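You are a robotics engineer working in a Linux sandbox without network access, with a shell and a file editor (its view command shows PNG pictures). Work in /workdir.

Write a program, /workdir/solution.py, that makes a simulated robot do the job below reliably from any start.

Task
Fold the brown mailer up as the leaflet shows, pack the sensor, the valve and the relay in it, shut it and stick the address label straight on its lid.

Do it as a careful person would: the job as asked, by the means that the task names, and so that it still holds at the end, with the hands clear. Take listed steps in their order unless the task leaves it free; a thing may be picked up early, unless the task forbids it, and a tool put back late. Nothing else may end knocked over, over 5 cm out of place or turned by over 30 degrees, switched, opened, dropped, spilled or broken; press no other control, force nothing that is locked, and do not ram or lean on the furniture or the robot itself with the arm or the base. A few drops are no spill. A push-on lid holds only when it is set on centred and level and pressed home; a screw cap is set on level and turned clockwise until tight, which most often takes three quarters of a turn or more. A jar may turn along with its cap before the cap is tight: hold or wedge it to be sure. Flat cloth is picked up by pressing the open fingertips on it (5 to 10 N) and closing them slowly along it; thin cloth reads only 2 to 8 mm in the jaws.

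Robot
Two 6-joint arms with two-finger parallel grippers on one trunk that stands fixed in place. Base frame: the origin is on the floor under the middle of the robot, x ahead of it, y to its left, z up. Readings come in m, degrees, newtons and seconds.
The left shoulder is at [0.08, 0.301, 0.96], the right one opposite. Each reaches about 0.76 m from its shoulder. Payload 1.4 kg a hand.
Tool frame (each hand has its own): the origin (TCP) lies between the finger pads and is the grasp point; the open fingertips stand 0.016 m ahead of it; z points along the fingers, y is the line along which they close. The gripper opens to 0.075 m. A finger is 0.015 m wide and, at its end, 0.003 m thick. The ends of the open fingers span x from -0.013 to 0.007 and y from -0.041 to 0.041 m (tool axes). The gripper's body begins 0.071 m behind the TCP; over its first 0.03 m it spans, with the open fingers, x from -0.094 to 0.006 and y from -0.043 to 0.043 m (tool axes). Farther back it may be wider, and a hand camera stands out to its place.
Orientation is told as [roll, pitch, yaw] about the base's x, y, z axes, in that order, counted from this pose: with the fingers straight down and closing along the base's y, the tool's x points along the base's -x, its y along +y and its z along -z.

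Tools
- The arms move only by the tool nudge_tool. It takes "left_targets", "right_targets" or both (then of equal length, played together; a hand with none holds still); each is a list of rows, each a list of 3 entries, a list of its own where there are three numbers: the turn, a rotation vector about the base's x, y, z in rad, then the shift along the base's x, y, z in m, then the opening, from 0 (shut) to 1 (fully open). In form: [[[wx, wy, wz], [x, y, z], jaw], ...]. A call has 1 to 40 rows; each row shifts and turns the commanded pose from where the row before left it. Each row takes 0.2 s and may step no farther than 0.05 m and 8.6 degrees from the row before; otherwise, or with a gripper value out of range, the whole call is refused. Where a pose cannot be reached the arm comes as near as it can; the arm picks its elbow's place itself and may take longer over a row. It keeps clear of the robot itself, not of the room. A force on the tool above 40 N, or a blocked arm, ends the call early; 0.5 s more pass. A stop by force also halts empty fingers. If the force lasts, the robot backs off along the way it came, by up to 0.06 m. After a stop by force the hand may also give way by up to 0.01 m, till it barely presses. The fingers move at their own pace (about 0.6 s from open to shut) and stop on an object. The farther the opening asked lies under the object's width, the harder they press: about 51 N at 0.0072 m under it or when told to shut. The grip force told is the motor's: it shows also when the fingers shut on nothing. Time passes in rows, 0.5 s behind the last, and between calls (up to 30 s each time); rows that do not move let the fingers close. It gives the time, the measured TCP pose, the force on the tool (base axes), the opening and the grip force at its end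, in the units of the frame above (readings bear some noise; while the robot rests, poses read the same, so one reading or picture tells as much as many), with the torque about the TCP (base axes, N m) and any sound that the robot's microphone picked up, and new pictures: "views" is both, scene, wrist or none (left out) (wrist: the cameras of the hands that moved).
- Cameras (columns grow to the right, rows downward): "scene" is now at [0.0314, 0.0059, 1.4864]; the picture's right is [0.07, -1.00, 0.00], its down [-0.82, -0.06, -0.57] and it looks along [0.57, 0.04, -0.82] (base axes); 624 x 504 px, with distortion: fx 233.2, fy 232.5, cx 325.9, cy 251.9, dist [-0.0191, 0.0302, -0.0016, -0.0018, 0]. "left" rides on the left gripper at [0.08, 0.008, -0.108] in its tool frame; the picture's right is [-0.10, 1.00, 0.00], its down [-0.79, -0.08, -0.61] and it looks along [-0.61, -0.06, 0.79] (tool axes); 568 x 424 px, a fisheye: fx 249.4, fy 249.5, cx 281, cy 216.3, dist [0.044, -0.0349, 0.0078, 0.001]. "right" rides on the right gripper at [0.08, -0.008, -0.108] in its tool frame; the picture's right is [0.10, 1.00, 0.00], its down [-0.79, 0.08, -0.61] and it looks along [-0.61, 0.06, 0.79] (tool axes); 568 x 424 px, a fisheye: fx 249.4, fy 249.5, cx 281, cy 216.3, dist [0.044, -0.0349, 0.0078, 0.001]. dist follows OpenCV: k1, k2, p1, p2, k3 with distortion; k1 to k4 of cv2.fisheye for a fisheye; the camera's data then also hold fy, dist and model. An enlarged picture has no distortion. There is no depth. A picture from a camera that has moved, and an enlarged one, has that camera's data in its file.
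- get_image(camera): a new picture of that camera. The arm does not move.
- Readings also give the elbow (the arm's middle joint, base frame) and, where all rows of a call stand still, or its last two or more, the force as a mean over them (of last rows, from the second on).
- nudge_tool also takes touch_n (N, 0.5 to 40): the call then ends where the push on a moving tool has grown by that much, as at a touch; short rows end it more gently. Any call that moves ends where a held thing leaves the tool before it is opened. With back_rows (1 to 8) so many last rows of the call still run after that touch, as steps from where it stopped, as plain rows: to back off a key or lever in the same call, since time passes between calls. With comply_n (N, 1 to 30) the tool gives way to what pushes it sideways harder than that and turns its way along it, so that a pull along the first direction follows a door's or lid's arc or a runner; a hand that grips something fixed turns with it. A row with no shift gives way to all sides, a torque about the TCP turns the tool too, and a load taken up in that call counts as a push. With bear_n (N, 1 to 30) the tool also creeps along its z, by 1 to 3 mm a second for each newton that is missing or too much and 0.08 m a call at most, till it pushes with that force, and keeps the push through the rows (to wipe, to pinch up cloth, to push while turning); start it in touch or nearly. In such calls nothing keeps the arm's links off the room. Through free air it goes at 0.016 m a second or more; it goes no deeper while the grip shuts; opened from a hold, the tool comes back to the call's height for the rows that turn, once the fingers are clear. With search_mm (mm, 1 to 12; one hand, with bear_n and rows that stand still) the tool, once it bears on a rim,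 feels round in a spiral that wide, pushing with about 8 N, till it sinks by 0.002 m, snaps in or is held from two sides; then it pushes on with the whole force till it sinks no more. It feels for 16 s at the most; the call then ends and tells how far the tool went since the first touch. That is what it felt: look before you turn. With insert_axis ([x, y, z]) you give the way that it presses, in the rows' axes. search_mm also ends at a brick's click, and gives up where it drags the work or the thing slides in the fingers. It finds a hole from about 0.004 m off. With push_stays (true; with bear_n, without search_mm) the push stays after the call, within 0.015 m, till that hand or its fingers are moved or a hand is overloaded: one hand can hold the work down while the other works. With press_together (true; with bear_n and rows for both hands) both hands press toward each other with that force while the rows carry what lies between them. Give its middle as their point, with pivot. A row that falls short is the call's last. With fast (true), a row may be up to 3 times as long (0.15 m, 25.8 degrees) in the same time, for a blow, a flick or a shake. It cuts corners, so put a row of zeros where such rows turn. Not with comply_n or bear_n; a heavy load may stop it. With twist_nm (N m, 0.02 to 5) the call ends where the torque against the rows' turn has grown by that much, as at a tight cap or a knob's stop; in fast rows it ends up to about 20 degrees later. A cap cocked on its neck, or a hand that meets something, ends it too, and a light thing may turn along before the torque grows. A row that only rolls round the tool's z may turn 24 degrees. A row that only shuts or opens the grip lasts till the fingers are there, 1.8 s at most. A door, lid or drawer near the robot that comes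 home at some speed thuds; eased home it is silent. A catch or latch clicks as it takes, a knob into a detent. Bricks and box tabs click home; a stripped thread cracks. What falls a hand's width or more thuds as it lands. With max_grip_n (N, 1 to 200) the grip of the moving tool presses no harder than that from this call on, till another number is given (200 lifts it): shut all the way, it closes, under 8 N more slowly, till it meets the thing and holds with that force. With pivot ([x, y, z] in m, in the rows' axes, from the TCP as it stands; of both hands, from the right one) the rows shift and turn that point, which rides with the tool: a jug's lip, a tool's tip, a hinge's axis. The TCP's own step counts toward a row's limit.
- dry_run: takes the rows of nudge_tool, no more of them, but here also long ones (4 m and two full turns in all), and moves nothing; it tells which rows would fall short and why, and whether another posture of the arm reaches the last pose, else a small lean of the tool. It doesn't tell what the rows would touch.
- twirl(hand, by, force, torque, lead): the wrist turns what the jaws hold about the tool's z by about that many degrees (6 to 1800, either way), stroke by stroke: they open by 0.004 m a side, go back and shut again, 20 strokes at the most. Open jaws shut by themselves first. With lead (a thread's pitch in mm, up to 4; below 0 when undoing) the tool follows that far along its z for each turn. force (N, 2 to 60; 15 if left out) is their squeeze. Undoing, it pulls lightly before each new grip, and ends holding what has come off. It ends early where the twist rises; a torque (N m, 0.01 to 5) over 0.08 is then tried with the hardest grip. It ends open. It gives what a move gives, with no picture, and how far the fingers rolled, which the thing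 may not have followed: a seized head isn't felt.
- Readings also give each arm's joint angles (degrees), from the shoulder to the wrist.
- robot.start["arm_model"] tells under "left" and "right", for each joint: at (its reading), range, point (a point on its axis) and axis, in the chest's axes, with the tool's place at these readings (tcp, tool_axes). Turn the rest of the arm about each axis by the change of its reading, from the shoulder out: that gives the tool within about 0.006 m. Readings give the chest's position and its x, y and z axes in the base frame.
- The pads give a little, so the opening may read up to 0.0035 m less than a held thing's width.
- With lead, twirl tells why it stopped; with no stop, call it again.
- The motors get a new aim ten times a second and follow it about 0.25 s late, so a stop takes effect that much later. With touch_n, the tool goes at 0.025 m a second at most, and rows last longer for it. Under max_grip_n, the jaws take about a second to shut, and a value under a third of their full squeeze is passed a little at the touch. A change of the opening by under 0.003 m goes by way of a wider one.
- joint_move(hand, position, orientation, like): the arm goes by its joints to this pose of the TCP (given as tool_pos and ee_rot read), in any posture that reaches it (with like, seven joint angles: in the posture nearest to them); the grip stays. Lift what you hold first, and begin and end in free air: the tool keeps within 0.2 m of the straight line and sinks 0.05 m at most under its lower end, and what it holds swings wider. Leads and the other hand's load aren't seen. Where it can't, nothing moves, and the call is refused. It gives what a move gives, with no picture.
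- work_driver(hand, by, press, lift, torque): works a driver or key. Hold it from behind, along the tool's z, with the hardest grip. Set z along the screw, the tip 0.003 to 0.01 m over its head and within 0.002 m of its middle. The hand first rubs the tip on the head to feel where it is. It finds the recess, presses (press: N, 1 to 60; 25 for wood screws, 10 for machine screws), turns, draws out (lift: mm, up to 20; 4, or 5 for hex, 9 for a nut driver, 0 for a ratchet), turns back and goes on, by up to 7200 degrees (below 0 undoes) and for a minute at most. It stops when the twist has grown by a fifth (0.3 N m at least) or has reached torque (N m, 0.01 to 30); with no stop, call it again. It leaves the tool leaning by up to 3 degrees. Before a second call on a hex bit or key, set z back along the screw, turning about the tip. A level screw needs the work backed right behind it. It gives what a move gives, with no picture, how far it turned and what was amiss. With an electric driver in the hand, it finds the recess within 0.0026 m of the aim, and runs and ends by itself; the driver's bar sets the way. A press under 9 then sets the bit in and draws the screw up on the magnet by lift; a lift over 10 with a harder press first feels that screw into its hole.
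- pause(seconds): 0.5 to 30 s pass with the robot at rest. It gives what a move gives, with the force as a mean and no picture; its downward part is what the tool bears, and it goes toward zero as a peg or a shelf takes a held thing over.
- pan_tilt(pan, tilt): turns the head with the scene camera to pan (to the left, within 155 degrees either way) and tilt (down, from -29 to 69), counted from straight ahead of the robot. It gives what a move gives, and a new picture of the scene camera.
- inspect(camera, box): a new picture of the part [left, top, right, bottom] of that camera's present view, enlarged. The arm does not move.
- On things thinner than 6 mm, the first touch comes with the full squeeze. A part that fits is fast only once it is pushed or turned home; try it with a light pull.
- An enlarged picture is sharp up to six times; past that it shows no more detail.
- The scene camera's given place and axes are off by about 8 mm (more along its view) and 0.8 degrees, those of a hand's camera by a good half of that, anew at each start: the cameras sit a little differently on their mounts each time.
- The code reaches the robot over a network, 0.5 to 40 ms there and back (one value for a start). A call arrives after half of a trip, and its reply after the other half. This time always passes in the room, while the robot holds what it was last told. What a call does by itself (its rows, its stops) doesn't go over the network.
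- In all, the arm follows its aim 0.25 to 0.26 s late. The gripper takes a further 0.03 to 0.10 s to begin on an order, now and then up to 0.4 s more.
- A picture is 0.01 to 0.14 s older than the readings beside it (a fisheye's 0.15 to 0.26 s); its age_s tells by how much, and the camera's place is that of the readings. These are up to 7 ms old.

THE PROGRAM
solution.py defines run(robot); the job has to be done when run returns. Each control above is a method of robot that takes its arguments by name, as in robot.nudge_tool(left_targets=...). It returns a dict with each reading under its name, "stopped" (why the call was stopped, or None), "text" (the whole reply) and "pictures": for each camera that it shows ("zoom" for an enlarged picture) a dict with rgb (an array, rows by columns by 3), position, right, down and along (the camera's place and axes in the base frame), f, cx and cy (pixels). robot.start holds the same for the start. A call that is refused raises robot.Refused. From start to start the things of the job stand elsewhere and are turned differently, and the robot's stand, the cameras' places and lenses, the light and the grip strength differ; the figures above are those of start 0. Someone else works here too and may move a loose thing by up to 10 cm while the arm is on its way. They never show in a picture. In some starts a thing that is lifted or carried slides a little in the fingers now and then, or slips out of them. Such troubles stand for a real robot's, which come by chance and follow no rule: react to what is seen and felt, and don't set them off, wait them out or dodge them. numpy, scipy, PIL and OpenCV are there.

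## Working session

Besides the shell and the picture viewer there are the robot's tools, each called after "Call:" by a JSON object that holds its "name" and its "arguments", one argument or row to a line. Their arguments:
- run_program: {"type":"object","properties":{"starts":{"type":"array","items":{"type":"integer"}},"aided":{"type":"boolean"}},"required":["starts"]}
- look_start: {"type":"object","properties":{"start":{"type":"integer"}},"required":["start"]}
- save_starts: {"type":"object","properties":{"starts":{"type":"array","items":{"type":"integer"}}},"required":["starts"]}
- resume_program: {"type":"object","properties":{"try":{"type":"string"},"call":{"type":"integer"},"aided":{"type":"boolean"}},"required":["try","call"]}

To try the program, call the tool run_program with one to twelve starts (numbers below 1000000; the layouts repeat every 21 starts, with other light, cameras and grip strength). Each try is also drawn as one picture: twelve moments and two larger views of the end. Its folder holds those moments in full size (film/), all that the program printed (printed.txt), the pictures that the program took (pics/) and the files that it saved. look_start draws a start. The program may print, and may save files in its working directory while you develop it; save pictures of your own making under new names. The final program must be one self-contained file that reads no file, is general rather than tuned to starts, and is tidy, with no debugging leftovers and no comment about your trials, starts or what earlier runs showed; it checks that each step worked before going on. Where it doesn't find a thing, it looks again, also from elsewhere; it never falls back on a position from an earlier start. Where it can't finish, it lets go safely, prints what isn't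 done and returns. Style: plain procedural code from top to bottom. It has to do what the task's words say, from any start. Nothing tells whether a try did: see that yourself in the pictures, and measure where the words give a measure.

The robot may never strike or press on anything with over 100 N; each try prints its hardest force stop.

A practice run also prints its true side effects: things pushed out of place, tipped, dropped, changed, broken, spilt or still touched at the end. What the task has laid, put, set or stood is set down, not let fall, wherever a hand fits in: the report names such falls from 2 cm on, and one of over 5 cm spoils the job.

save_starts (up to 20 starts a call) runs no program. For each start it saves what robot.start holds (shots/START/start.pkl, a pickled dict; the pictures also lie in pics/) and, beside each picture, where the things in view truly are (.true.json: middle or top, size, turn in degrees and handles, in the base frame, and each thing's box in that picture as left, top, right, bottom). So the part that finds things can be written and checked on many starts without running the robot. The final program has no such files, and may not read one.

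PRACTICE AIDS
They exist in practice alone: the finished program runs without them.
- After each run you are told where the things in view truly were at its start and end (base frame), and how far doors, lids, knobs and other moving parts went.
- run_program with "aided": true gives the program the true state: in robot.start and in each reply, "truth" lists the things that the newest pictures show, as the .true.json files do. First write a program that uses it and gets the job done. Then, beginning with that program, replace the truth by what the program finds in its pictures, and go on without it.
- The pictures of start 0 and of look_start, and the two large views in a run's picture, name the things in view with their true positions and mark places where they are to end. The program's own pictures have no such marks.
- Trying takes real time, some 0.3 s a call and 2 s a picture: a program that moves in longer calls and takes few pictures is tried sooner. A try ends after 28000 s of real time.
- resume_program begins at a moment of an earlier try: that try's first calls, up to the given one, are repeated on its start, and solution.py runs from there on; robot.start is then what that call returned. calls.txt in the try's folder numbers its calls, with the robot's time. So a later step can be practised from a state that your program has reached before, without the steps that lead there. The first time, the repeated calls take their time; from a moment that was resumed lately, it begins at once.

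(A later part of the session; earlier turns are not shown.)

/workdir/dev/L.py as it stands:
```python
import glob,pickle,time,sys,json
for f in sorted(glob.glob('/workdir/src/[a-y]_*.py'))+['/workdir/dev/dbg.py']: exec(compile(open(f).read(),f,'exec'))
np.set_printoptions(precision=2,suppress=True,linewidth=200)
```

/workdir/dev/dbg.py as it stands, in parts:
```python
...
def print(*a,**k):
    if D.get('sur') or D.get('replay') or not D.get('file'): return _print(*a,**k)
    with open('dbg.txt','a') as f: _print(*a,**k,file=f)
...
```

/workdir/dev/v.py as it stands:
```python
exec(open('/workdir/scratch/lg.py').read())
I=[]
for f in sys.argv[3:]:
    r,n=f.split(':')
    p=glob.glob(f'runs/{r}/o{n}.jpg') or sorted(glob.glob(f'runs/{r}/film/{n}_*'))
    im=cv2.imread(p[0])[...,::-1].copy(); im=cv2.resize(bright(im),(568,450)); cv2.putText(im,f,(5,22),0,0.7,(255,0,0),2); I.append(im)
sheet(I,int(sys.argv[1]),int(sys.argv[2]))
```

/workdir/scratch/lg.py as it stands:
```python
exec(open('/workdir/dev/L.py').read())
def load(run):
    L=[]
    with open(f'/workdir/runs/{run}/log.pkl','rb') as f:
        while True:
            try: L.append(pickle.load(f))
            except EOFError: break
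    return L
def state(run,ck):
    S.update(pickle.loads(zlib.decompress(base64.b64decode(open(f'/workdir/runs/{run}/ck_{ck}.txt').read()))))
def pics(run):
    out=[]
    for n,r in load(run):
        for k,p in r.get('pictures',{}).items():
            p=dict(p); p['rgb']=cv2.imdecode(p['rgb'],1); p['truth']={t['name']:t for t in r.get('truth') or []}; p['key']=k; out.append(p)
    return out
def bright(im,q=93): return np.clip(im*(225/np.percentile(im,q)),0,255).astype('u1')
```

```bash
cd /workdir; cat src/g_parts.py; cat dev/dbg.py; cat dev/km.py
```

```text
# ---------------------------------------------------------------- the table

def cell(p):
    """The row and column of places in a picture from above."""
    return tuple(np.moveaxis(np.clip((np.asarray(p)[..., :2] - (100, -700)) / 3, 0, (266, 466)).round().astype(int), -1, 0))


def blank_outline(pose):
    return at(pose, np.vstack([points[0][::3] for points, _ in RIMS.values()]))


def spots(places, radius):
    """A picture from above of all that is near some places."""
    free = np.ones((267, 467), np.uint8)
    free[cell(places)] = 0
    return 3 * cv2.distanceTransform(free, cv2.DIST_L2, 5) < radius


def find_table():
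    """The table's front and left edge: the first straight borders outward from the blank."""
    log = np.log(from_above(S['view'], scene_camera(S['view']), S['view']['rgb'][..., 0].astype(np.float32)) + 6)
    log = np.ma.array(log, mask=spots(blank_outline(S['box']), 65))
    row, column = cell(at(S['box'], [0, 50, 0]))

    def border(strip):
        step = strip[2:] - strip[:-2]
        step = abs(np.ma.median(step, 1).filled(0)) * (step.count(1) > 70)
        return 3 * np.argmax(np.r_[step, 1] > 0.1)

    S['front'] = 100 + 3 * (row + 30) - border(log[row + 30::-1, max(column - 130, 0):column + 150])
    first = cell([S['front'] + 30, 0])[0]
    S['edge'] = -700 + 3 * column + border(log[first:first + 150, column:].T)


def on_table(place, inside):
    return S['front'] + inside < place[0] < S['front'] + 680 and S['edge'] - 1000 + inside < place[1] < S['edge'] - inside


def map_room(parts):
    """How far each place is from the things on the table that are neither the blank nor a part."""
    log = np.log(from_above(S['view'], scene_camera(S['view']), S['view']['rgb'].astype(np.float32).mean(2)) + 6)
    busy = abs(cv2.GaussianBlur(log, (0, 0), 1) - cv2.GaussianBlur(log, (0, 0), 2.5)) > 0.05
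    x, y = np.mgrid[100:900:3, -700:700:3]
    busy &= (x > S['front'] + 20) & (y < S['edge'] - 20) & (y > S['edge'] - 970)
    floor = np.mgrid[-230:231:6, -124:300:6].reshape(2, -1).T
    floor = np.c_[floor, 0 * floor[:, 0]][FLAT[floor[:, 1] + 150, floor[:, 0] + 250] > 0]
    busy &= ~spots(at(S['box'], floor), 20) & ~spots([p[:3, 3] for p in parts], 70)
    S['room'] = np.minimum(3 * cv2.distanceTransform((~busy).astype(np.uint8), cv2.DIST_L2, 5), 200).round()


# ---------------------------------------------------------------- finding the parts
# A part's own axes: the origin is on the table under the place to grip, x runs along it.

# The height of each part, its width, and its patches from above: colour, middle, length and width.
PARTS = {'valve': (18, 27, [('dark', 28, 28, 26), ('pale', -14, 56, 27)] + [('dark', x, 8, 8) for x in (-30, -14, 2)]),
         'relay': (21, 28, [('orange', -2.5, 30, 28), ('dark', 15, 5, 28)]),
         'sensor': (17, 42, [('blue', 0, 50, 42), ('pale', 0, 37, 22)])}


def colours(pic):
    """How blue, orange, dark and pale each pixel is, from 0 to 1, beside the table round it."""
    log = np.log(cv2.GaussianBlur(pic['rgb'].astype(np.float32), (0, 0), 0.6) + 6)
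    grey = (abs(pic['warm']) < 0.1) & (pic['valid'] > 0)
    grey &= log[..., 1] > np.percentile(log[..., 1][grey], 70) - 0.35
    small = cv2.resize(np.dstack([log[..., 1] * grey, grey]).astype(np.float32), None, fx=0.125, fy=0.125, interpolation=cv2.INTER_AREA)
    total, share = np.moveaxis(cv2.resize(cv2.GaussianBlur(small, (0, 0), 4), grey.shape[::-1]), -1, 0)
    light = log[..., 1] - (total + 0.01 * np.median(log[..., 1][grey])) / (share + 0.01)
    redder = log[..., 0] - log[..., 1]
    redder = (redder - np.median(redder[grey])) * pic['valid']
    plain = np.interp(abs(pic['warm']), [0.25, 0.4], [1, 0]) * pic['valid']
    maps = dict(blue=np.interp(pic['warm'], [-0.6, -0.35], [1, 0]) * pic['valid'],
                orange=np.interp(redder, [0.24, 0.31], [0, 1]),
                dark=np.interp(light, [-0.8, -0.5], [1, 0]) * plain, pale=np.interp(light, [-0.2, 0.05], [0, 1]) * plain)
    return {k: m.astype(np.float32) for k, m in maps.items()}


def part_picture(name, yaw, foot):
    """The colours of a part as they show on the plane of its top, where its foot appears shifted; 1.5 mm a pixel."""
    patches = PARTS[name][2]
    picture = np.zeros((81, 81), np.uint8)
    for drop, shown in ((foot, [i for i, p in enumerate(patches) if p[3] > 25]), (0, range(len(patches)))):
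        for i in shown:
            _, x, length, width = patches[i]
            top = at(turn(Z, yaw), [(x + a * length / 2, b * width / 2, 0) for a in (1, -1) for b in (1, -1)])[:, :2]
            hull = cv2.convexHull(((np.vstack([top, top + drop])[:, ::-1] / 1.5 + 40) * 8).astype(np.int32))
            cv2.fillConvexPoly(picture, hull, 0 if np.any(drop) and patches[i][0] == 'pale' else i + 1, shift=3)
    return {k: np.isin(picture, [i + 1 for i, p in enumerate(patches) if p[0] == k]).astype(np.float32) for k, *_ in patches}


def without_fingers(h):
    """A picture of a hand's camera, in which the open fingers do not count."""
    pic = picture(h)
    finger = np.vstack([FINGER_EDGE, [(7, 52, -24), (7, 67, -46), (7, 67, -62), (7, 40, -62), (-96, 40, -62), (-72, 67, -46)]])
    for points in (finger, finger * [1, -1, 1], [(x, y, z) for x in (-96, 7) for y in (-50, 0, 50) for z in (-62, -110)]):
        hull = cv2.convexHull(project(pic, at(inv(S[h]['mount']), points)).astype(np.int32))
        cv2.fillConvexPoly(pic['valid'], hull, 0)
    pic['valid'] = cv2.erode(pic['valid'], np.ones((9, 9), np.uint8))
    return pic


def see_part(name, pic, camera, least, near=None):
    """The pose of a part in a picture, where it fits at least so well; or None."""
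    height, _, patches = PARTS[name]
    maps = colours(pic)
    _, _, boxes, middles = cv2.connectedComponentsWithStats((from_above(pic, camera, maps[patches[0][0]], height) > 0.5).astype(np.uint8))
    places = [np.array([100 + 3 * i, -700 + 3 * j]) for (*_, area), (j, i) in zip(boxes, middles) if 20 < area < 500]
    if near is not None:
        places = [p for p in places + [near[:2, 3]] if np.linalg.norm(p - near[:2, 3]) < 130]
    found = [(least, None)]
    for place in [np.r_[p, TABLE + height] for p in places if on_table(p, 20)]:
        x, y = np.mgrid[-105:106:1.5, -105:106:1.5]
        px = project(pic, at(inv(camera), place + np.stack([x, y, 0 * x], -1)))
        seen = {k: sample(m, px) for k, m in maps.items()}
        foot = (camera[:2, 3] - place[:2]) * height / (camera[2, 3] - TABLE)

        def fit(yaw):
            score = 0
            for k, shape in part_picture(name, yaw, foot).items():
                weight, rim = (0.4, 0) if k == 'pale' else (1, 4)
                shape = shape - 0.6 * (cv2.dilate(shape, np.ones((2 * rim + 1, 2 * rim + 1))) - shape)
                worth = np.sqrt(shape.clip(0).sum())
                score = score + np.dstack([cv2.matchTemplate(seen[k], shape, cv2.TM_CCORR) / worth, np.full((61, 61), worth)]) * weight
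            _, best, _, (j, i) = cv2.minMaxLoc(score[..., 0] / score[..., 1])
            return best, place[0] + 1.5 * (i - 30), place[1] + 1.5 * (j - 30), yaw

        rough = max(fit(yaw) for yaw in range(0, 360, 15))[3]
        best, x, y, yaw = max(fit(rough + d) for d in range(-9, 10, 3))
        debug('part', name, round(best, 2), round(x), round(y), yaw)
        found.append((best, flat_pose(x, y, yaw)))
    return max(found, key=lambda f: f[0])[1]


def find_parts(*names):
    """Finds parts with the scene camera: on the left first, then all over the table with the arms aside."""
    missing = list(names)
    for least in (0.55, 0.42):
        for x, y, half in ((480, 270, 340), (480, 330, 300), (450, 0, 250), (480, -300, 320), (680, 150, 300)):
            pic = enlarged([x, y, TABLE], half)
            for name in list(missing):
                part = see_part(name, pic, scene_camera(pic), least)
                if part is not None:
                    S['parts'][name] = part
                    missing.remove(name)
            if not missing:
                return
            travel(**{h: [aside(h)] for h in SIDE})
    raise Failed('the %s is not to be seen' % missing[0])


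# ---------------------------------------------------------------- carrying the parts

HAND = np.array([(x, y, z) for x in (-96, -45, 7) for y in (-48, 48) for z in (-62, -84)] + [(0, -42, 16), (0, 42, 16)]
                + [(x, 0, -120) for x in (50, 80, 105)] + [(x, y, z) for x in (-80, -10) for y in (-35, 35) for z in (-140, -200, -260)])
SLOTS = {'valve': (-49, 19), 'relay': (49, -19), 'sensor': (0, 0)}  # where each lies in the box, and how the hand leans there


def gripping(pose, slant, up=0, **more):
    """The way of fingers that have a part between them; they slant along its x axis."""
    return aim([0, 0, 11.5 + up], [sin(slant), 0, -cos(slant)], Y, [0, 0, 8], frame=pose, **more)


def unhindered(h, ways):
    """Whether a hand passes these ways clear of the standing box, the feeder, the leaflet and what stands beside the table."""
    path = [ways[0]] + [w for a, b in zip(ways, ways[1:]) for w in between(h, a, {**b, 'free': True}, 45)]
    points = np.vstack([at(w['pose'], HAND) for w in path])
    x, y, z = at(inv(S['box']), points).T
    near_box = (abs(x) < 105) & (abs(y) < 72) & (z < 85) | (abs(x) < 150) & (y > 50) & (y < 110) & (z < 260)
    crowded = (S['room'][cell(points)] < 6) & (z < np.where(points[:, 0] > S['front'] + 480, 300, 90))
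    beside = (points[:, 1] > S['edge'] + 20) & (points[:, 0] > S['front'] + 160) & (z < 260)
    return all(roomy(h, w['pose']) for w in ways) and not np.any(crowded | beside | near_box & (S['folds'].get('back', 0) > 45))


def route_to(goal, slant):
    """The ways that take a held part over its place; into the box they lead over the left wall."""
    if goal[2, 3] < TABLE + 1:
        return [gripping(goal, slant, 60)]
    level = S['box'] @ flat_pose(0, 0, 90, 0)
    return [gripping(S['box'] @ flat_pose(-215, -10, 90, 0), slant, 90), gripping(level @ shift(0, -at(inv(S['box']), goal[:3, 3])[0], 0), slant, 90)]


def plan_grip(name, goal):
    """The hand, the part's pose as the jaws will turn it, and the slant, with which it can go to a goal; or None."""
    boxed = goal[2, 3] > TABLE + 1
    options = [(abs(skew) + abs(slant - (35 if boxed else 15)) / 2 + 25 * (spin % 180 > 0) + 60 * (h == 'right'), h, spin + skew, slant)
               for h in (['left'] if boxed else SIDE) for spin in range(0, 360, 90 if name == 'relay' and not boxed else 180)
               for skew in (0, 12, -12, 24, -24) for slant in (range(30, 46, 5) if boxed else range(0, 61, 10))]
    for _, h, spin, slant in sorted(options):
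        part = S['parts'][name] @ turn(Z, spin)
        ways = [ready(h), gripping(part, slant, 60), gripping(part, slant), gripping(part, slant, 60)] + route_to(goal, slant)[:1]
        if unhindered(h, ways + [gripping(goal, slant)] * (not boxed)):
            return h, part, slant


def drag_part(name, goal):
    """Drags a part that cannot be gripped toward a goal, with shut fingers on its top."""
    place = S['parts'][name][:3, 3]
    toward = unit((goal[:3, 3] - place) * [1, 1, 0])
    length = np.clip(np.linalg.norm(goal[:2, 3] - place[:2]), 40, 100)
    radial = np.degrees(np.arctan2(place[1] - 300, place[0] - 60))
    for slant, swing in ((slant, swing) for swing in (0, -25, 25, -50, 50) for slant in (30, 45, 60)):
        ways = [aim(place + along * toward + (PARTS[name][0] + up) * Z, sin(slant) * at(turn(Z, radial + swing), X) - cos(slant) * Z,
                    at(turn(Z, radial + swing), Y), [6, 0, 16], force * (0.5 * toward - Z), np.eye(4), jaw=0)
                for along, up, force in ((50, 80, 0), (0, 20, 0), (0, 0, 0), (0, 0, 4), (length, 0, 4), (length, 0, 0), (length + 10, 60, 0))]
        if unhindered('left', [ready('left')] + ways):
            travel(left=[ready('left')] + ways[:2])
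            move(step=10, left=ways[2:])
            travel(left=[ready('left')])
            return
    raise Failed('the %s is out of reach' % name)


def come_over(name, goal):
    """Brings a hand over a part and follows the part if it has moved; returns the grip, or None where there is none."""
    for _ in range(3):
        plan = plan_grip(name, goal)
        if plan is None:
            return None
        h, part, slant = plan
        debug('carry', name, h, slant, round(heading(part)))
        travel(**{h: [ready(h), gripping(part, slant, 60, jaw=OPEN)]})
        seen = see_part(name, without_fingers(h), hand_camera(h), 0.35, part)
        debug('seen', None if seen is None else ((inv(S['parts'][name]) @ seen)[:2, 3], round(wrap(heading(seen) - heading(S['parts'][name]), 180))))
        if seen is not None and np.linalg.norm((seen - part)[:2, 3]) < 15 and abs(wrap(heading(seen) - heading(S['parts'][name]), 180)) < 15:
            return h, shift(*(seen - part)[:2, 3], 0) @ part, slant
        travel(**{h: [ready(h), parked(h)]})
        find_parts(name)
    plan = plan_grip(name, goal)
    if plan is not None:
        travel(**{plan[0]: [ready(plan[0]), gripping(*plan[1:], 60, jaw=OPEN)]})
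    return plan


def lower(h, goal, slant):
    """Lowers a held part onto its place, and tries a little to each side where it lands on something."""
    for aside in (0, 7, -7):
        place = goal @ shift(0, aside, 0)
        move(step=12, **{h: [gripping(place, slant, 30)]})
        settle(h, close=3, tries=2)
        move(step=6, **{h: [gripping(place, slant), gripping(place, slant, force=-Z)]})
        rep(h, 'down')
        if miss(h)[2] < 8:
            break
    move(rest=2, **{h: [gripping(place, slant, jaw=gap(h) + 8)]})
    move(step=12, **{h: [gripping(place, slant, 25)]})


def carry(name, goal):
    """Picks a part up and sets it down at a goal; tells whether it got there."""
    plan = come_over(name, goal)
    if plan is None:
        return False
    h, part, slant = plan
    width = PARTS[name][1]
    move(step=12, **{h: [gripping(part, slant, 30, jaw=width + 30), gripping(part, slant)]})
    move(rest=3, **{h: [gripping(part, slant, jaw=0)]})
    rep(h, 'grip')
    move(step=15, **{h: [gripping(part, slant, 60)]})
    route = route_to(goal, slant)
    for passed, w in enumerate(route + [None]):
        if gap(h) < 10:
            travel(**{h: [S[h]['way']] + route[:passed][::-1] + [ready(h)]})
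            return False
        if w:
            travel(**{h: [w]})
    lower(h, goal, slant)
    move(step=15, **{h: route[-1:]})
    travel(**{h: route[::-1] + [ready(h)]})
    return True


def free_place(name, taken):
    """A pose near the left arm, away from the places that are taken."""
    others = [p[:3, 3] for other, p in S['parts'].items() if other != name]
    x, y = np.mgrid[100:900:3, -700:700:3]
    free = ~taken & (S['room'] > 70) & (x > S['front'] + 60) & (y < S['edge'] - 55) & (np.hypot(x - 60, y - 300) < 620)
    for p in others:
        free &= np.hypot((x - p[0]) / 105, (y - p[1]) / 85) > 1
    if not free.any():
        raise Failed('there is no room for the %s' % name)
    best = np.argmin(np.where(free, np.hypot(x - 520, y - 330), 1e9))
    return flat_pose(x.flat[best], y.flat[best], 0)


def put_aside(name, taken):
    """Sets a part down near the left arm, or drags it closer where there is no grip for that."""
    goal = free_place(name, taken)
    if plan_grip(name, goal) is None:
        drag_part(name, goal)
    else:
        carry(name, goal)


def clear_away(taken):
    """Takes the parts off the places that the blank and the hands need."""
    for _ in range(10):
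        name = next((name for name, part in S['parts'].items() if taken[cell(part[:3, 3])]), None)
        if name is None:
            return
        put_aside(name, cv2.dilate(taken.astype(np.uint8), np.ones((7, 7))) > 0)
        park()
        find_parts(*PARTS)
    raise Failed('the parts cannot be cleared away')


def in_box(part):
    x, y, _ = at(inv(S['box']), part[:3, 3])
    return abs(x) < 85 and abs(y) < 58


def pack(name):
    """Lays a part in its place in the box."""
    x, lean = SLOTS[name]
    for _ in range(6):
        find_parts(name)
        if in_box(S['parts'][name]):
            return
        goal = S['box'] @ flat_pose(x, 2, 90, CARD + abs(lean) / 5) @ turn(X, lean, 11.5 * Z)
        if plan_grip(name, goal) is None:
            put_aside(name, spots(area(S['box'], 170, -130, 400), 60))
            done = False
        else:
            done = carry(name, goal)
        check(5, lid=4)
        pic = enlarged(at(S['box'], [0, 0, 20]), 200)
        part = see_part(name, pic, scene_camera(pic), 0.3, goal)
        debug('packed', name, done, None if part is None else (at(inv(S['box']), part[:3, 3])[:2], round(heading(inv(S['box']) @ part))), parts_truth())
        if done and part is not None and in_box(part):
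            S['parts'][name] = part
            return
    raise Failed('the %s cannot be packed' % name)


# ---------------------------------------------------------------- bringing the blank into place

MIDDLE = shift(0, 35, 0)  # the point round which it is turned


def area(pose, half, near, far):
    """Points all over an oblong before the mailer's pose."""
    return at(pose, [(x, y, 0) for x in np.linspace(-half, half, half // 6) for y in np.linspace(near, far, (far - near) // 12)])


def crowding(points, wanted):
    return np.sum((wanted - S['room'][cell(points)]).clip(0) ** 2) / wanted ** 2


def work_pose():
    """Where the blank can be folded with room for the hands, and with the fewest parts in the way."""
    def cost(pose):
        x, y = pose[:2, 3]
        hands = np.vstack([area(pose, 320, -55, 85), area(pose, 190, -85, 200)])
        return 30 * crowding(hands, 10) + 10 * crowding(blank_outline(pose), 10) + abs(y) + 3 * max(y + 400 - S['edge'], 0) - x

    return min((flat_pose(max(x, S['front'] + 78), y, -90) for x in (383, 389, 395) for y in range(-100, 141, 10)), key=cost)


def swept_by(route):
    """The points that the blank's outline passes on a route of (x, y, yaw) of its middle."""
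    stations = np.vstack([np.linspace(a, b, 10) for a, b in zip(route, route[1:])])
    outline = blank_outline(inv(MIDDLE))[::2, :2] @ [1, 1j]
    points = outline * np.exp(1j * np.radians(stations[:, 2:])) + (stations[:, :2] @ [1, 1j])[:, None]
    return np.stack([points.real, points.imag], -1).reshape(-1, 2)


def station(pose):
    return np.array([*(pose @ MIDDLE)[:2, 3], heading(pose)])


def plan_route(goal):
    """The route to a pose that keeps the blank off the feeder and the leaflet, straight or by way of a place to turn."""
    a, b = station(S['box']), station(goal)
    short = wrap(b[2] - a[2])
    routes = []
    for spin in [short] + [short - 360 * np.sign(short)] * bool(abs(short) > 100):
        end = np.r_[b[:2], a[2] + spin]
        routes += [np.array([a, end])] + [np.array([a] + [(x, y, a[2] + t * spin) for t in turns] + [end])
                                         for x in range(int(b[0]) - 30, int(b[0]) + 60, 30) for y in range(-120, 151, 30)
                                         for turns in ([0], [0.5], [1], [0, 1])]
    return min(routes, key=lambda r: crowding(swept_by(r), 18) / (len(r) - 1) + len(r) + abs(np.diff(r, axis=0)).sum() / 100)


def slide(goal):
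    """Drags the blank toward (x, y, yaw) with the shut fingers of both hands, turning it by 50 degrees at the most."""
    start = station(S['box'])
    spin = wrap(goal[2] - start[2])
    path = np.r_[goal[:2] - start[:2], spin] / (abs(spin) // 50 + 1)

    def pressing(h, t, down, drag=0):
        s = SIDE[h]
        places = [at(flat_pose(*(start + u * path)[:2], (u - 0.5) * path[2]), [0, 100 * s, CARD + 1]) for u in (t, t + 0.01)]
        radial = (places[0] - [60, 300 * s, 0]) * [1, 1, 0]
        fingers = unit(radial) * np.clip((np.linalg.norm(radial) - 420) / 250, 0, 0.8) - Z
        return aim(places[0], fingers, at(turn(Z, (t - 0.5) * path[2]), Y), frame=np.eye(4), jaw=0,
                   force=down * (drag * unit(places[1] - places[0]) - Z))

    travel(**{h: [shifted(pressing(h, 0, 0), 90 * Z, jaw=0), shifted(pressing(h, 0, 0), 20 * Z)] for h in SIDE})
    move(step=8, **{h: [pressing(h, 0, 0), pressing(h, 0, 7)] for h in SIDE})
    move(step=15, rest=1, **{h: [pressing(h, t, 7, 0.55) for t in np.linspace(0, 1, 6)] for h in SIDE})
    lift(left=0, right=0)
    S['box'] = flat_pose(*(start + path)) @ inv(MIDDLE)
    park()
    look(moved=25, half=330)


def place_blank():
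    """Clears the parts away and slides the blank to where it is to be folded."""
    goal = work_pose()
    route = plan_route(goal)
    debug('route', route)
    later = shutting_pose(goal)
    hands = np.vstack([area(goal, 285, -45, 20), area(goal, 170, -130, 125), area(later, 165, -130, 400), blank_outline(goal)])
    clear_away(spots(swept_by(route), 55) | spots(hands, 50))
    for i, stop in enumerate(route[1:], 2):
        for _ in range(7):
            off = stop - station(S['box'])
            if max(np.linalg.norm(off[:2]) / 12, abs(wrap(off[2])) / 3.5) < (1 if i == len(route) else 2):
                break
            slide(stop)
        else:
            raise Failed('the blank does not slide into place')


def shutting_pose(pose):
    """Where the box is packed and shut."""
    x = max(418, S['front'] + 72)
    y = min(range(-100, 141, 10), key=lambda y: 30 * crowding(area(flat_pose(x, y, -90), 125, -85, 85), 10) + abs(y - np.clip(pose[1, 3], -40, 10)))
    return flat_pose(x, y, -90)


def drag_box(goal):
    """Takes the box to a pose by its front wall."""
    for _ in range(3):
        if np.linalg.norm((goal - S['box'])[:2, 3]) < 10 and abs(wrap(heading(goal) - heading(S['box']))) < 2.5:
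            return
        h = 'left' if S['box'][1, 3] > 60 else 'right'
        hold = on_front_wall(h, 0)
        travel(**{h: [idle(hold, 90, jaw=36), idle(hold, 45)]})
        move(step=12, **{h: [hold] + [{**hold, 'jaw': 0}] * 4})
        pull = 0.6 * unit((goal - S['box'])[:3, 3])
        S['box'] = goal
        move(step=10, rest=1, **{h: [{**on_front_wall(h, 0), 'force': pull}]})
        lift(90, **{h: 36})
        park()
        look(moved=8, unsure={'lid': 4})


def on_front_wall(h, down):
    return aim([-30 * SIDE[h], -61, 42], [0.45 * SIDE[h], 0, -1], SIDE[h] * Y, force=-down * Z)


def overlay(pic,T,folds,up=1):
    im=cv2.resize(pic['rgb'],None,fx=up,fy=up,interpolation=cv2.INTER_CUBIC); im=np.clip(im*(225/np.percentile(im,95)),0,255).astype('u1').copy(); poses=panel_poses(folds)
    for name,(rim,_) in RIMS.items():
        p=project(pic,at(T@poses[name],rim.mean(0))); cv2.polylines(im,[(np.clip((p+.5)*up-.5,-3000,3000)*8).astype('i4')],True,(255,0,255),1,cv2.LINE_AA,3)
    for p in match(pic,T,folds,3)[2]: cv2.circle(im,tuple(((p+.5)*up).astype(int)),1,(0,255,0),-1)
    return im
def sheet(I,cols=3,w=None,out='/workdir/scratch/m.png'):
    w=w or I[0].shape[1]; h=int(w*I[0].shape[0]/I[0].shape[1]); I=[cv2.resize(i,(w,h),interpolation=cv2.INTER_AREA) for i in I]; I+=[I[0]*0]*(-len(I)%cols)
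    cv2.imwrite(out,np.vstack([np.hstack(I[i:i+cols]) for i in range(0,len(I),cols)])[...,::-1])
import pickle,zlib,base64,traceback,time
np.set_printoptions(precision=1,suppress=True,linewidth=200)
D=dict(n=0,k=0,truth={})
_call=call
def call(name,**kw):
    r=_call(name,**kw); D['n']+=1
    if not D.get('sur') and not D.get('replay'):
        with open('log.pkl','ab') as f: pickle.dump((name,{**r,'pictures':{k:{**p,'rgb':cv2.imencode('.png',p['rgb'])[1]} for k,p in (r.get('pictures') or {}).items()}}),f)
    if r.get('truth'): D['truth']={t['name'].replace('brown mailer ',''):t for t in r['truth']}; D['tn']=D['n']
    ex=[l for l in r.get('text','').split('\n') if l and name=='nudge_tool' and not l.startswith(('left_','right_','time','chest','head','left joint','right joint'))]
    if ex: print('  !',D['n'],ex)
    return r
_ov=overlay
def debug(*a,overlay=None):
    print('[%d]'%D['n'],*a,end='')
    if overlay and 'rgb' in overlay[0]:
        cv2.imwrite('o%03d.jpg'%D['n'],_ov(*overlay)[...,::-1])
        pickle.dump(({k:v for k,v in overlay[0].items() if k not in('brown','pale','warm','valid','red')},*overlay[1:]),open('o%03d.pkl'%D['n'],'wb'))
    print(' '+truths() if D.get('tn')==D['n'] else '')
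def truths():
    T=D['truth']; o=' '.join('%s=%.0f'%(k.replace('left ','L').replace('right ','R').replace(' wall','').replace(' ',''),v['now']) for k,v in T.items() if abs(v.get('now',0))>0.7)
    if 'brown mailer' in T: t=T['brown mailer']; o+=' box%s y%.0f t%d'%(at(inv(S['box']),np.array(t['centre'])*1000).round(0),wrap(t['yaw']-heading(S['box'])),t['tilt'])
    return '| '+o
def rep(h,tag=''):
    print('[%d]'%D['n'],tag,h[0],'at',where(h),'miss',miss(h),'rot',S['box'][:3,:3].T@rotvec(tool_pose(h)@inv(S[h]['way']['pose'])),'F',S['box'][:3,:3].T@S['reply'][h+'_contact_force'],'gap %.1f grip %.0f'%(gap(h),S['reply'][h+'_gripper_force']))
def peek(tag='',cam='scene',c=(0,0,30),half=170):
    if D.get('sur'): call('inspect')
    elif cam=='scene': p=enlarged(at(S['box'],c),half)
    else: p=picture(cam)
    debug(tag)
    if not D.get('sur') and not D.get('replay'): cv2.imwrite('o%03d.jpg'%D['n'],np.clip(p['rgb'][...,::-1]*(225/np.percentile(p['rgb'],95)),0,255).astype("u1"))
def checkpoint(name):
    st={k:v for k,v in S.items() if k not in('robot','reply','view')}; st['view']={k:(v if k!='rgb' else np.zeros(v.shape,'u1')) for k,v in S['view'].items() if k not in('brown','pale','warm','valid','red')}
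    st['reply']={k:v for k,v in S['reply'].items() if k not in('pictures','truth')}
    open('ck_%s.txt'%name,'w').write(base64.b64encode(zlib.compress(pickle.dumps(st))).decode()); print('CHECKPOINT',name,'call',D['n'],'t',S['reply']['time'])
    open('ck_%s.n'%name,'w').write(str(D['n']))
def restore(robot):
    t,n=STATE[min(STATE,key=lambda t:abs(t-robot.start['time']))]; S.update(pickle.loads(zlib.decompress(base64.b64decode(t)))); S['robot']=robot; D['n']=n
_print=print
def print(*a,**k):
    if D.get('sur') or D.get('replay') or not D.get('file'): return _print(*a,**k)
    with open('dbg.txt','a') as f: _print(*a,**k,file=f)
def parts_truth():
    T=D['truth']; b=T.get('brown mailer')
    if not b: return ''
    B=flat_pose(b['centre'][0]*1000,b['centre'][1]*1000,b['yaw'])
    return [(k[0],at(inv(B),np.array(T[k]['centre'])*1000).round().tolist(),round(wrap(T[k]['yaw']-b['yaw'])),round(T[k]['tilt'])) for k in PARTS if k in T and np.linalg.norm(np.subtract(T[k]['centre'],b['centre']))<0.15]

_move=move
def move(step=30,rest=0,options=None,**ways):
    for h,ws in ways.items():
        m=min((margin(h,w['pose']),i) for i,w in enumerate(ws))
        if m[0]<-1: print('  margin',D['n']+1,h,round(m[0]),m[1],joints_for(h,ws[m[1]]['pose']).round())
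    return _move(step,rest,options,**ways)
"kinematic margins of the late steps"
exec(open('/workdir/scratch/lg.py').read())
REC={}; ST=['']
def note(h,w):
    q=joints_for(h,w['pose']); m=margin(h,w['pose']); k=(ST[0],h[0])
    o=np.vstack([chain(h,q)[0][3:5], at(w['pose'],[[88,0,-120],[-96,45,-70],[-96,-45,-70]])])
    bx=min([x-(205 if z<1010 else 185) for x,y,z in o if abs(y)<230]+[99])
    r=REC.setdefault(k,[99,None,99,999])
    if m<r[0]: r[0]=round(m); r[1]=q.round().astype(int).tolist()
    r[2]=min(r[2],round(bx)); r[3]=min(r[3],round(o[:,2].min()-TABLE))
def move(step=30,rest=0,options=None,**ways):
    for h,ws in ways.items():
        for w in ws:
            for v in between(h,S[h]['way'],w,step): note(h,v)
            S[h]['way']=w; S[h]['jaw']=S[h]['jaw'] if w['jaw'] is None else w['jaw']
    return 'click'
def settle(*a,**k): pass
def look(*a,**k): return True
def peek(*a,**k): pass
def rep(*a,**k): pass
def debug(*a,**k): pass
def miss(h): return np.zeros(3)
def gap(h): return 2
def do(f,*a):
    ST[0]=f.__name__; return f(*a)
def show():
    for k,r in REC.items():
        if r[0]<6 or r[2]<0 or r[3]<20: print('   ',k,r)
    REC.clear()
if __name__=='__main__':
  for bx,by in((412,15),(430,15),(430,-45),(412,-45),(425,80)):
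    state('061_start8','packing'); S['left']['offsets']*=0; S['right']['offsets']*=0
    S['box']=flat_pose(bx,by,-90); print(bx,by)
    do(turn_wings); do(flatten_wing,'left'); do(flatten_wing,'right'); hold=do(hold_rim); do(turn_tuck,hold); do(tip_lid,hold); do(shut_lid,hold); park(); do(press_label)
    show()
```

```bash
cd /workdir; cat scratch/lg.py; ls shots | head -40; ls runs | tail -14; python3 - <<'P'
import json,glob
f=sorted(glob.glob('/workdir/shots/3/pics/*scene*.true.json'))
print(f)
d=json.load(open(f[0]))
for t in (d if isinstance(d,list) else d.get('things',d)):
    if 'label' in t['name'] or 'feeder' in t['name'] or 'leaflet' in t['name']: print(t)
P
```

```text
exec(open('/workdir/dev/L.py').read())
def load(run):
    L=[]
    with open(f'/workdir/runs/{run}/log.pkl','rb') as f:
        while True:
            try: L.append(pickle.load(f))
            except EOFError: break
    return L
def state(run,ck):
    S.update(pickle.loads(zlib.decompress(base64.b64decode(open(f'/workdir/runs/{run}/ck_{ck}.txt').read()))))
def pics(run):
    out=[]
    for n,r in load(run):
        for k,p in r.get('pictures',{}).items():
            p=dict(p); p['rgb']=cv2.imdecode(p['rgb'],1); p['truth']={t['name']:t for t in r.get('truth') or []}; p['key']=k; out.append(p)
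    return out
def bright(im,q=93): return np.clip(im*(225/np.percentile(im,q)),0,255).astype('u1')
0
1
10
11
12
13
14
15
16
17
18
19
2
3
4
5
6
7
8
9
060_start8
061_start8
062_start0
062_start1
062_start10
062_start11
062_start12
062_start2
062_start3
062_start4
062_start5
062_start6
062_start7
062_start9
['/workdir/shots/3/pics/000_scene.true.json']
{'name': 'address label', 'centre': [0.356, -0.446, 0.815], 'size': [0.06, 0.09, 0.0], 'yaw': -78.0, 'tilt': 0, 'foot_top_z': [0.814, 0.816], 'box': [440, 269, 462, 302]}
```

```bash
cd /workdir; for s in 1 3 7 9 11 12; do echo == $s; grep -n -A12 'CHECKPOINT lid' runs/062_start$s/dbg.txt | cut -c1-170 | sed -n 2,12p; done
```

```text
== 1
169-[352] label [ 515.1 -362.6  815. ] -23.4 60 | Lwalltop=88 Louter=90 Linner=92 Llidwing=89 Lbackear=90 box[-3. -8.  1.] y1 t0
170-[352] grasp (-10, -1) 24 42 | Lwalltop=88 Louter=90 Linner=92 Llidwing=89 Lbackear=90 box[-3. -8.  1.] y1 t0
171-[355] over | Rwalltop=87 Router=90 Rinner=92 Rlidwing=91 Rfrontear=90 lid=98 back=84 tuckflap=81 front=84 Lwalltop=88 Louter=90 Linner=92 box[-3. -8.  1.] y1 t0
172-[360]  r at [350.1  62.5  82.6] miss [ 1.2 -0.9  7.6] rot [ 1.9 -0.9 -1. ] F [-1.5 -1.8  3.8] gap 0.1 grip 56
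173-[366] label [433.3 -24.  872.1] -6.8 21 | lid=98 Rwalltop=87 tuckflap=81 front=84 Rlidwing=91 Lwalltop=88 Rinner=92 back=84 Rfrontear=90 Router=90 Llidwing=89 Linner=
174-[367] hover | lid=98 Rwalltop=87 tuckflap=81 front=84 Rlidwing=91 Lwalltop=88 Rinner=92 back=84 Rfrontear=90 Router=90 Llidwing=89 Linner=92 Louter=90 box[-3. -8.  1.
175-[368]  r at [ 16.9  -2.3 140.4] miss [-1.1  0.3  2.6] rot [ 0.1 -0.1 -0. ] F [-0.7 -0.4  1.3] gap 0.1 grip 56
176-[370]  r at [ 16.1 -26.2  83. ] miss [-1.9  1.8  3. ] rot [0.6 0.9 0. ] F [-0.1  1.3  1.6] gap 0.1 grip 56
177-[371] laid | lid=98 tuckflap=81 front=84 Rwalltop=87 Rfrontear=90 Rlidwing=91 Rinner=92 Router=90 Lwalltop=88 back=84 Llidwing=89 Rbackear=90 Linner=92 box[-3. -8.  1
178-[389] end | Rwalltop=87 Rfrontear=90 Lwalltop=88 Router=90 Lfrontear=90 Rinner=92 Louter=90 Rlidwing=91 Linner=92 Llidwing=89 Rbackear=90 Lbackear=90 box[-2. -8.  1.]
179-CHECKPOINT label call 389 t 743.2
== 3
198-[409] label [ 353.  -447.6  815. ] 10.9 80 | Lwalltop=88 Llidwing=91 Louter=90 Linner=92 Lbackear=90 tuckflap=45 lid=53 front=91 box[1. 2. 1.] y1 t0
199-[409] grasp (-10, -1) 99 45 | Lwalltop=88 Llidwing=91 Louter=90 Linner=92 Lbackear=90 tuckflap=45 lid=53 front=91 box[1. 2. 1.] y1 t0
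200-[412] over | Lwalltop=88 Llidwing=91 Louter=90 Linner=92 Rwalltop=89 Rlidwing=92 Router=90 tuckflap=45 lid=53 front=91 box[1. 2. 1.] y1 t0
201-  ! 421 ['stops so far: 1, the hardest at 40 N', 'stopped in row 1 (right hand): the force on the tool passed its limit at 40 N (the readings are from after the stop)
202-Traceback (most recent call last):
203-  File "solution.py", line 2050, in run
204-    f=STEPS[S['step']]; f(); S['step']+=1; checkpoint(f.__name__)
205-                        ~^^
206-  File "solution.py", line 1973, in label
207-    lay_label(take_label(find_label()))
208-              ~~~~~~~~~~^^^^^^^^^^^^^^
== 7
182-[366] label [ 510.6 -356.7  815. ] 30.0 80 | Lwalltop=88 Lfrontear=90 Louter=90 Linner=91 Llidwing=91 Lbackear=90 front=84 tuckflap=81 lid=98 box[-1. -3.  1.] y0 t0
183-[366] grasp (-10, -1) 99 42 | Lwalltop=88 Lfrontear=90 Louter=90 Linner=91 Llidwing=91 Lbackear=90 front=84 tuckflap=81 lid=98 box[-1. -3.  1.] y0 t0
184-  margin 367 right -3 0 [   2.   34.   69.   80.  103. -118.]
185-[369] over | Rwalltop=89 Router=90 Rinner=91 Lwalltop=88 Louter=90 Linner=91 Llidwing=91 Lbackear=90 lid=98 back=84 tuckflap=81 front=84 box[-1. -3.  1.] y0 t0
186-  margin 370 right -3 0 [   2.   37.   85.   62.  103. -118.]
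187-  margin 371 right -3 0 [   2.   37.   85.   62.  103. -118.]
188-  margin 372 right -3 0 [   2.   37.   85.   62.  103. -118.]
189-  margin 373 right -3 0 [   2.   37.   85.   62.  103. -118.]
190-  margin 374 right -4 0 [   1.   39.   89.   55.  103. -119.]
191-  margin 375 right -4 0 [   1.   39.   89.   55.  103. -119.]
192-  margin 376 right -4 0 [   1.   39.   89.   55.  103. -119.]
== 9
202-[392] label [ 575.6 -422.2  815. ] -16.1 60 | Lwalltop=84 Louter=90 Linner=96 Llidwing=92 Lbackear=90 box[-7. -8.  1.] y0 t0
203-[392] grasp (0, -1) 24 45 | Lwalltop=84 Louter=90 Linner=96 Llidwing=92 Lbackear=90 box[-7. -8.  1.] y0 t0
204-[395] over | Rwalltop=82 Rbackear=90 Router=90 Rinner=97 Rfrontear=90 Lwalltop=84 lid=98 Lfrontear=90 back=84 Louter=90 Linner=96 box[-7. -8.  1.] y0 t0
205-[404]  r at [393.8 114.   84.6] miss [1.  2.6 9.6] rot [ 2.3 -0.3 -0.8] F [-1.1 -3.1  3. ] gap 0.0 grip 50
206-[410] label [421.3 -42.4 875.5] -6.1 19 | lid=98 Rwalltop=82 tuckflap=80 front=87 Lwalltop=84 Rinner=97 back=84 Router=90 Rfrontear=90 Rbackear=90 Llidwing=92 Linner=
207-[411] hover | lid=98 Rwalltop=82 tuckflap=80 front=87 Lwalltop=84 Rinner=97 back=84 Rfrontear=90 Router=90 Rbackear=90 Llidwing=92 Linner=96 Lfrontear=90 box[-7. -8. 
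208-[412]  r at [ 17.6  -1.5 140.2] miss [-0.4 -1.9  0.2] rot [-0.5 -0.2  0.1] F [ 0.4  1.2 -0.2] gap 0.0 grip 50
209-[414]  r at [ 17.2 -29.6  80.9] miss [-0.8 -1.6  0.9] rot [-0.2  0.3  0.1] F [-0.8 -0.1  1.8] gap 0.0 grip 50
210-[415] laid | lid=98 tuckflap=80 front=87 Rwalltop=82 Rfrontear=90 Rlidwing=92 Rinner=97 Router=90 back=84 Lwalltop=84 Rbackear=90 Llidwing=92 Lfrontear=90 box[-7. -8.
211-[433] end | Rwalltop=82 Rfrontear=90 Router=90 Rinner=97 Rlidwing=92 Rbackear=90 Lwalltop=84 Lfrontear=90 Louter=90 Linner=96 Llidwing=92 front=87 box[-7. -8.  1.] y0
212-CHECKPOINT label call 433 t 830.2
== 11
194-[382] label [ 501.7 -389.6  815. ] -23.9 60 | Lwalltop=88 Louter=90 Linner=91 Llidwing=91 Lbackear=90 lid=98 box[1. 3. 1.] y0 t0
195-[382] grasp (10, -1) 24 45 | Lwalltop=88 Louter=90 Linner=91 Llidwing=91 Lbackear=90 lid=98 box[1. 3. 1.] y0 t0
196-[385] over | Rwalltop=88 Router=90 Rfrontear=90 Rinner=91 Lwalltop=88 Lfrontear=90 Louter=90 Linner=91 lid=98 Llidwing=91 tuckflap=81 front=84 box[1. 3. 1.] y0 t0
197-[394]  r at [386.7  30.2  84.1] miss [ 0.8 -1.   9.1] rot [ 1.8 -0.1 -0.2] F [-0.7 -0.8 -0.6] gap 0.3 grip 56
198-[400] label [422.3 -15.5 878.6] 6.5 20 | lid=98 Rwalltop=88 tuckflap=81 front=84 Rinner=91 Lwalltop=88 Rfrontear=90 Router=90 back=84 Rbackear=90 Llidwing=91 Linner=9
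199-[401] hover | lid=98 Rwalltop=88 tuckflap=81 front=84 Rinner=91 Lwalltop=88 Rfrontear=90 Router=90 back=84 Rbackear=90 Llidwing=91 Linner=91 Lfrontear=90 box[1. 3. 1.
200-[402]  r at [ 17.6  -2.1 139. ] miss [-0.4 -2.5 -1.1] rot [-0.2  0.  -0.1] F [-0.6 -1.1  1.7] gap 0.3 grip 56
201-[404]  r at [ 20.3 -27.4  80.9] miss [2.3 0.6 0.9] rot [ 0.   0.2 -0.3] F [ 0.1 -0.3  2.3] gap 0.3 grip 56
202-[405] laid | lid=98 tuckflap=81 front=84 Rwalltop=88 Rfrontear=90 Rlidwing=91 Rinner=91 Router=90 Rbackear=90 back=84 Lwalltop=88 Llidwing=91 Lfrontear=90 box[1. 3. 1
203-[423] end | Lwalltop=88 Rfrontear=90 Rwalltop=88 Lfrontear=90 Louter=90 Linner=91 Router=90 Llidwing=91 Rinner=91 Lbackear=90 Rlidwing=91 Rbackear=90 box[1. 3. 1.] y-
204-CHECKPOINT label call 423 t 800.4
== 12
193-[392] label [ 395.8 -477.3  815. ] 30.0 79 | Lwalltop=82 Llidwing=90 Louter=90 Linner=97 Lbackear=90 tuckflap=43 lid=56 front=91 box[ 0. -2.  1.] y-0 t0
194-[392] grasp (20, 1) 30 51 | Lwalltop=82 Llidwing=90 Louter=90 Linner=97 Lbackear=90 tuckflap=43 lid=56 front=91 box[ 0. -2.  1.] y-0 t0
195-  margin 393 right -12 0 [-58.  54.  63.  98.  35. -29.]
196-[395] over | Lwalltop=82 Llidwing=90 Louter=90 Linner=97 Lbackear=90 tuckflap=43 lid=56 front=91 box[ 0. -2.  1.] y-0 t0
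197-[401]  r at [478.5 -72.7  87.1] miss [ 2.   2.3 12.1] rot [ 1.2  0.3 -1.2] F [0.9 1.7 1.4] gap 0.2 grip 59
198-[407] label [428.2 -23.7 878.8] 0.5 27 | tuckflap=43 lid=56 Rlidwing=91 Rwalltop=86 Llidwing=90 Rinner=94 front=91 back=84 Router=90 Lwalltop=82 Rbackear=90 Linner=97
199-[408] hover | tuckflap=43 lid=56 Rlidwing=91 Rwalltop=86 Llidwing=90 Rinner=94 front=91 Router=90 back=84 Lwalltop=82 Rbackear=90 Linner=97 box[ 0. -2.  1.] y-0 t0
200-[409]  r at [ 19.4   4.6 140.7] miss [ 1.4 -2.1 -3.5] rot [-0.8 -0.2  0. ] F [-0.6 -0.5  1.8] gap 0.2 grip 59
201-[411]  r at [ 19.5 -22.5  84.4] miss [1.5 5.5 4.4] rot [ 1.1  0.3 -0.3] F [0.7 0.1 3.4] gap 0.2 grip 59
202-[412] laid | lid=91 tuckflap=43 front=91 Rwalltop=86 Rlidwing=91 Rinner=94 Router=90 Rbackear=90 back=84 Lwalltop=82 Llidwing=90 Linner=97 box[ 1. -5.  1.] y-0 t0
203-[430] end | Lwalltop=82 Llidwing=90 Louter=90 Lfrontear=90 Linner=97 Lbackear=90 Rwalltop=85 Rlidwing=91 Router=90 Rinner=94 box[-8.  9.  1.] y8 t0
```

```bash
cd /workdir; ls runs/062_start1 | head -30; ls runs/062_start1/film; cat runs/062_start1/printed.txt | tail -5; python3 - <<'P'
import json,glob
for s in range(20):
    d=json.load(open(f'/workdir/shots/{s}/pics/000_scene.true.json'))
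    T={t['name']:t for t in (d if isinstance(d,list) else d.get('things',d))}
    t=T.get('address label')
    print(s,t and (t['centre'],t['yaw']+90))
P
```

```text
calls.txt
ck_ears.n
ck_ears.txt
ck_first_ear.n
ck_first_ear.txt
ck_first_flap.n
ck_first_flap.txt
ck_first_side.n
ck_first_side.txt
ck_front_wall.n
ck_front_wall.txt
ck_label.n
ck_label.txt
ck_lid.n
ck_lid.txt
ck_packing.n
ck_packing.txt
ck_place_blank.n
ck_place_blank.txt
ck_second_side.n
ck_second_side.txt
ck_survey.n
ck_survey.txt
ck_wings.n
ck_wings.txt
dbg.txt
film
film.png
log.pkl
o032.jpg
00_0s.png
01_36s.png
02_53s.png
03_90s.png
04_137s.png
05_178s.png
06_256s.png
07_320s.png
08_443s.png
09_610s.png
10_658s.png
11_743s.png
0 ([0.511, -0.193, 0.815], -21.0)
1 ([0.513, -0.358, 0.815], -22.0)
2 ([0.435, -0.265, 0.815], -26.0)
3 ([0.356, -0.446, 0.815], 12.0)
4 ([0.576, -0.438, 0.815], 27.0)
5 ([0.546, -0.409, 0.815], 36.0)
6 ([0.571, -0.378, 0.815], 7.0)
7 ([0.506, -0.354, 0.815], 30.0)
8 ([0.413, -0.461, 0.815], 31.0)
9 ([0.569, -0.414, 0.815], -15.0)
10 ([0.558, -0.38, 0.815], 8.0)
11 ([0.506, -0.389, 0.815], -23.0)
12 ([0.389, -0.476, 0.815], 30.0)
13 ([0.588, -0.373, 0.815], -22.0)
14 ([0.462, -0.415, 0.815], 20.0)
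15 ([0.589, -0.462, 0.815], 27.0)
16 ([0.533, -0.23, 0.815], -25.0)
17 ([0.492, -0.49, 0.815], -15.0)
18 ([0.465, -0.396, 0.815], 37.0)
19 ([0.656, -0.424, 0.815], -26.0)
```

```bash
cd /workdir; python3 dev/v.py 3 520 062_start1:355 062_start1:367 062_start1:371 062_start1:389 062_start9:433 062_start11:423
```

```text
(no output)
```

View /workdir/scratch/m.png

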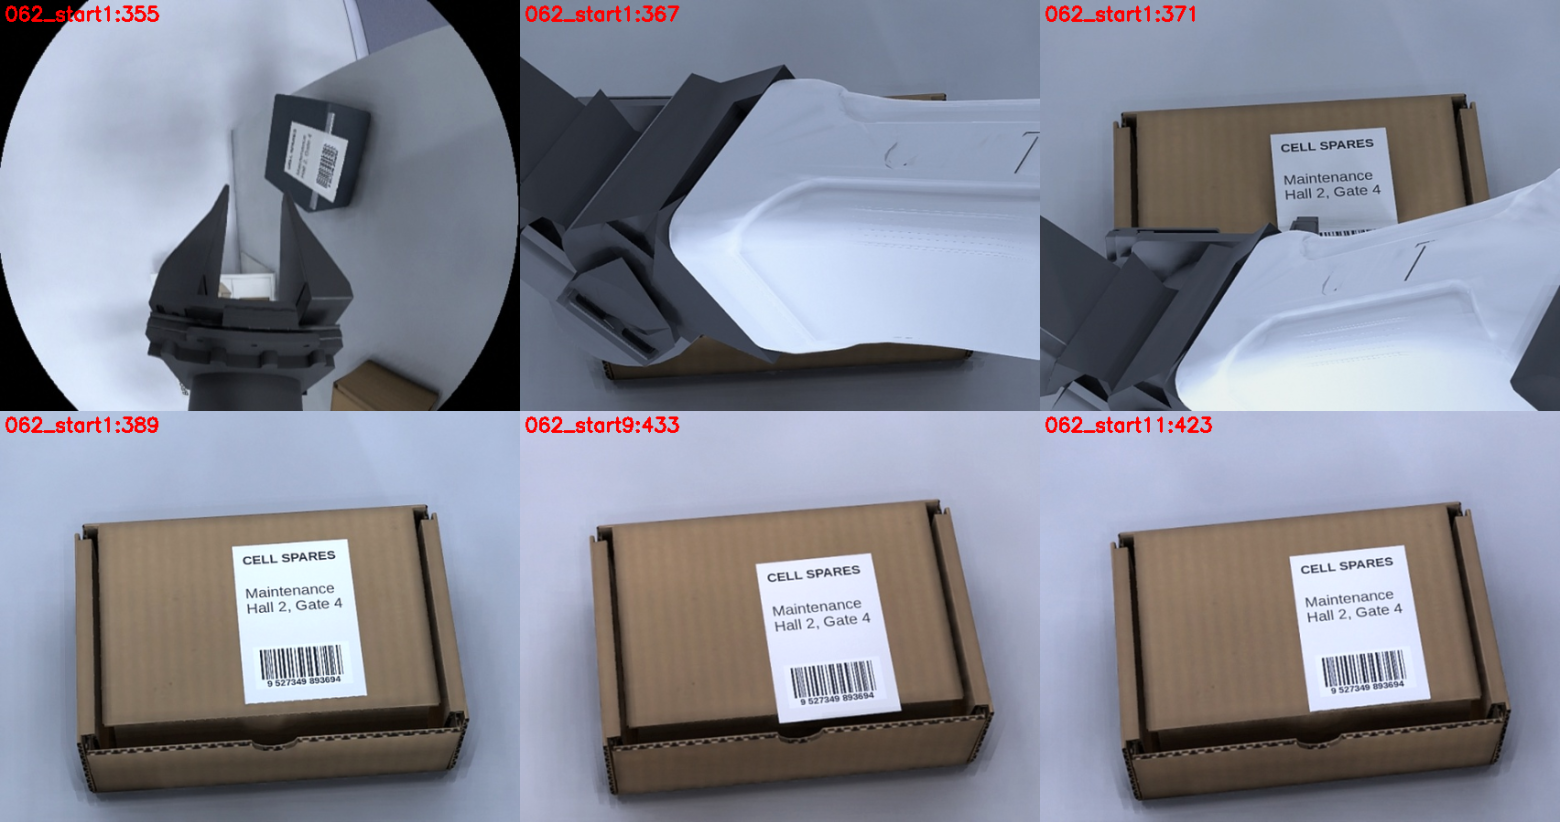

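```bash
cd /workdir; ls scratch | grep -i -E 'leaf|lf' ; ls runs/*/ | grep -i leaf | head; ls runs/001*/pics | head -30; ls runs | head -8
```

```text
leaf.png
002_start0
003_start1
004_start1
005_start1
006_start1
007_start1
008_start1
009_start1ls: cannot access 'runs/001*/pics': No such file or directory
```

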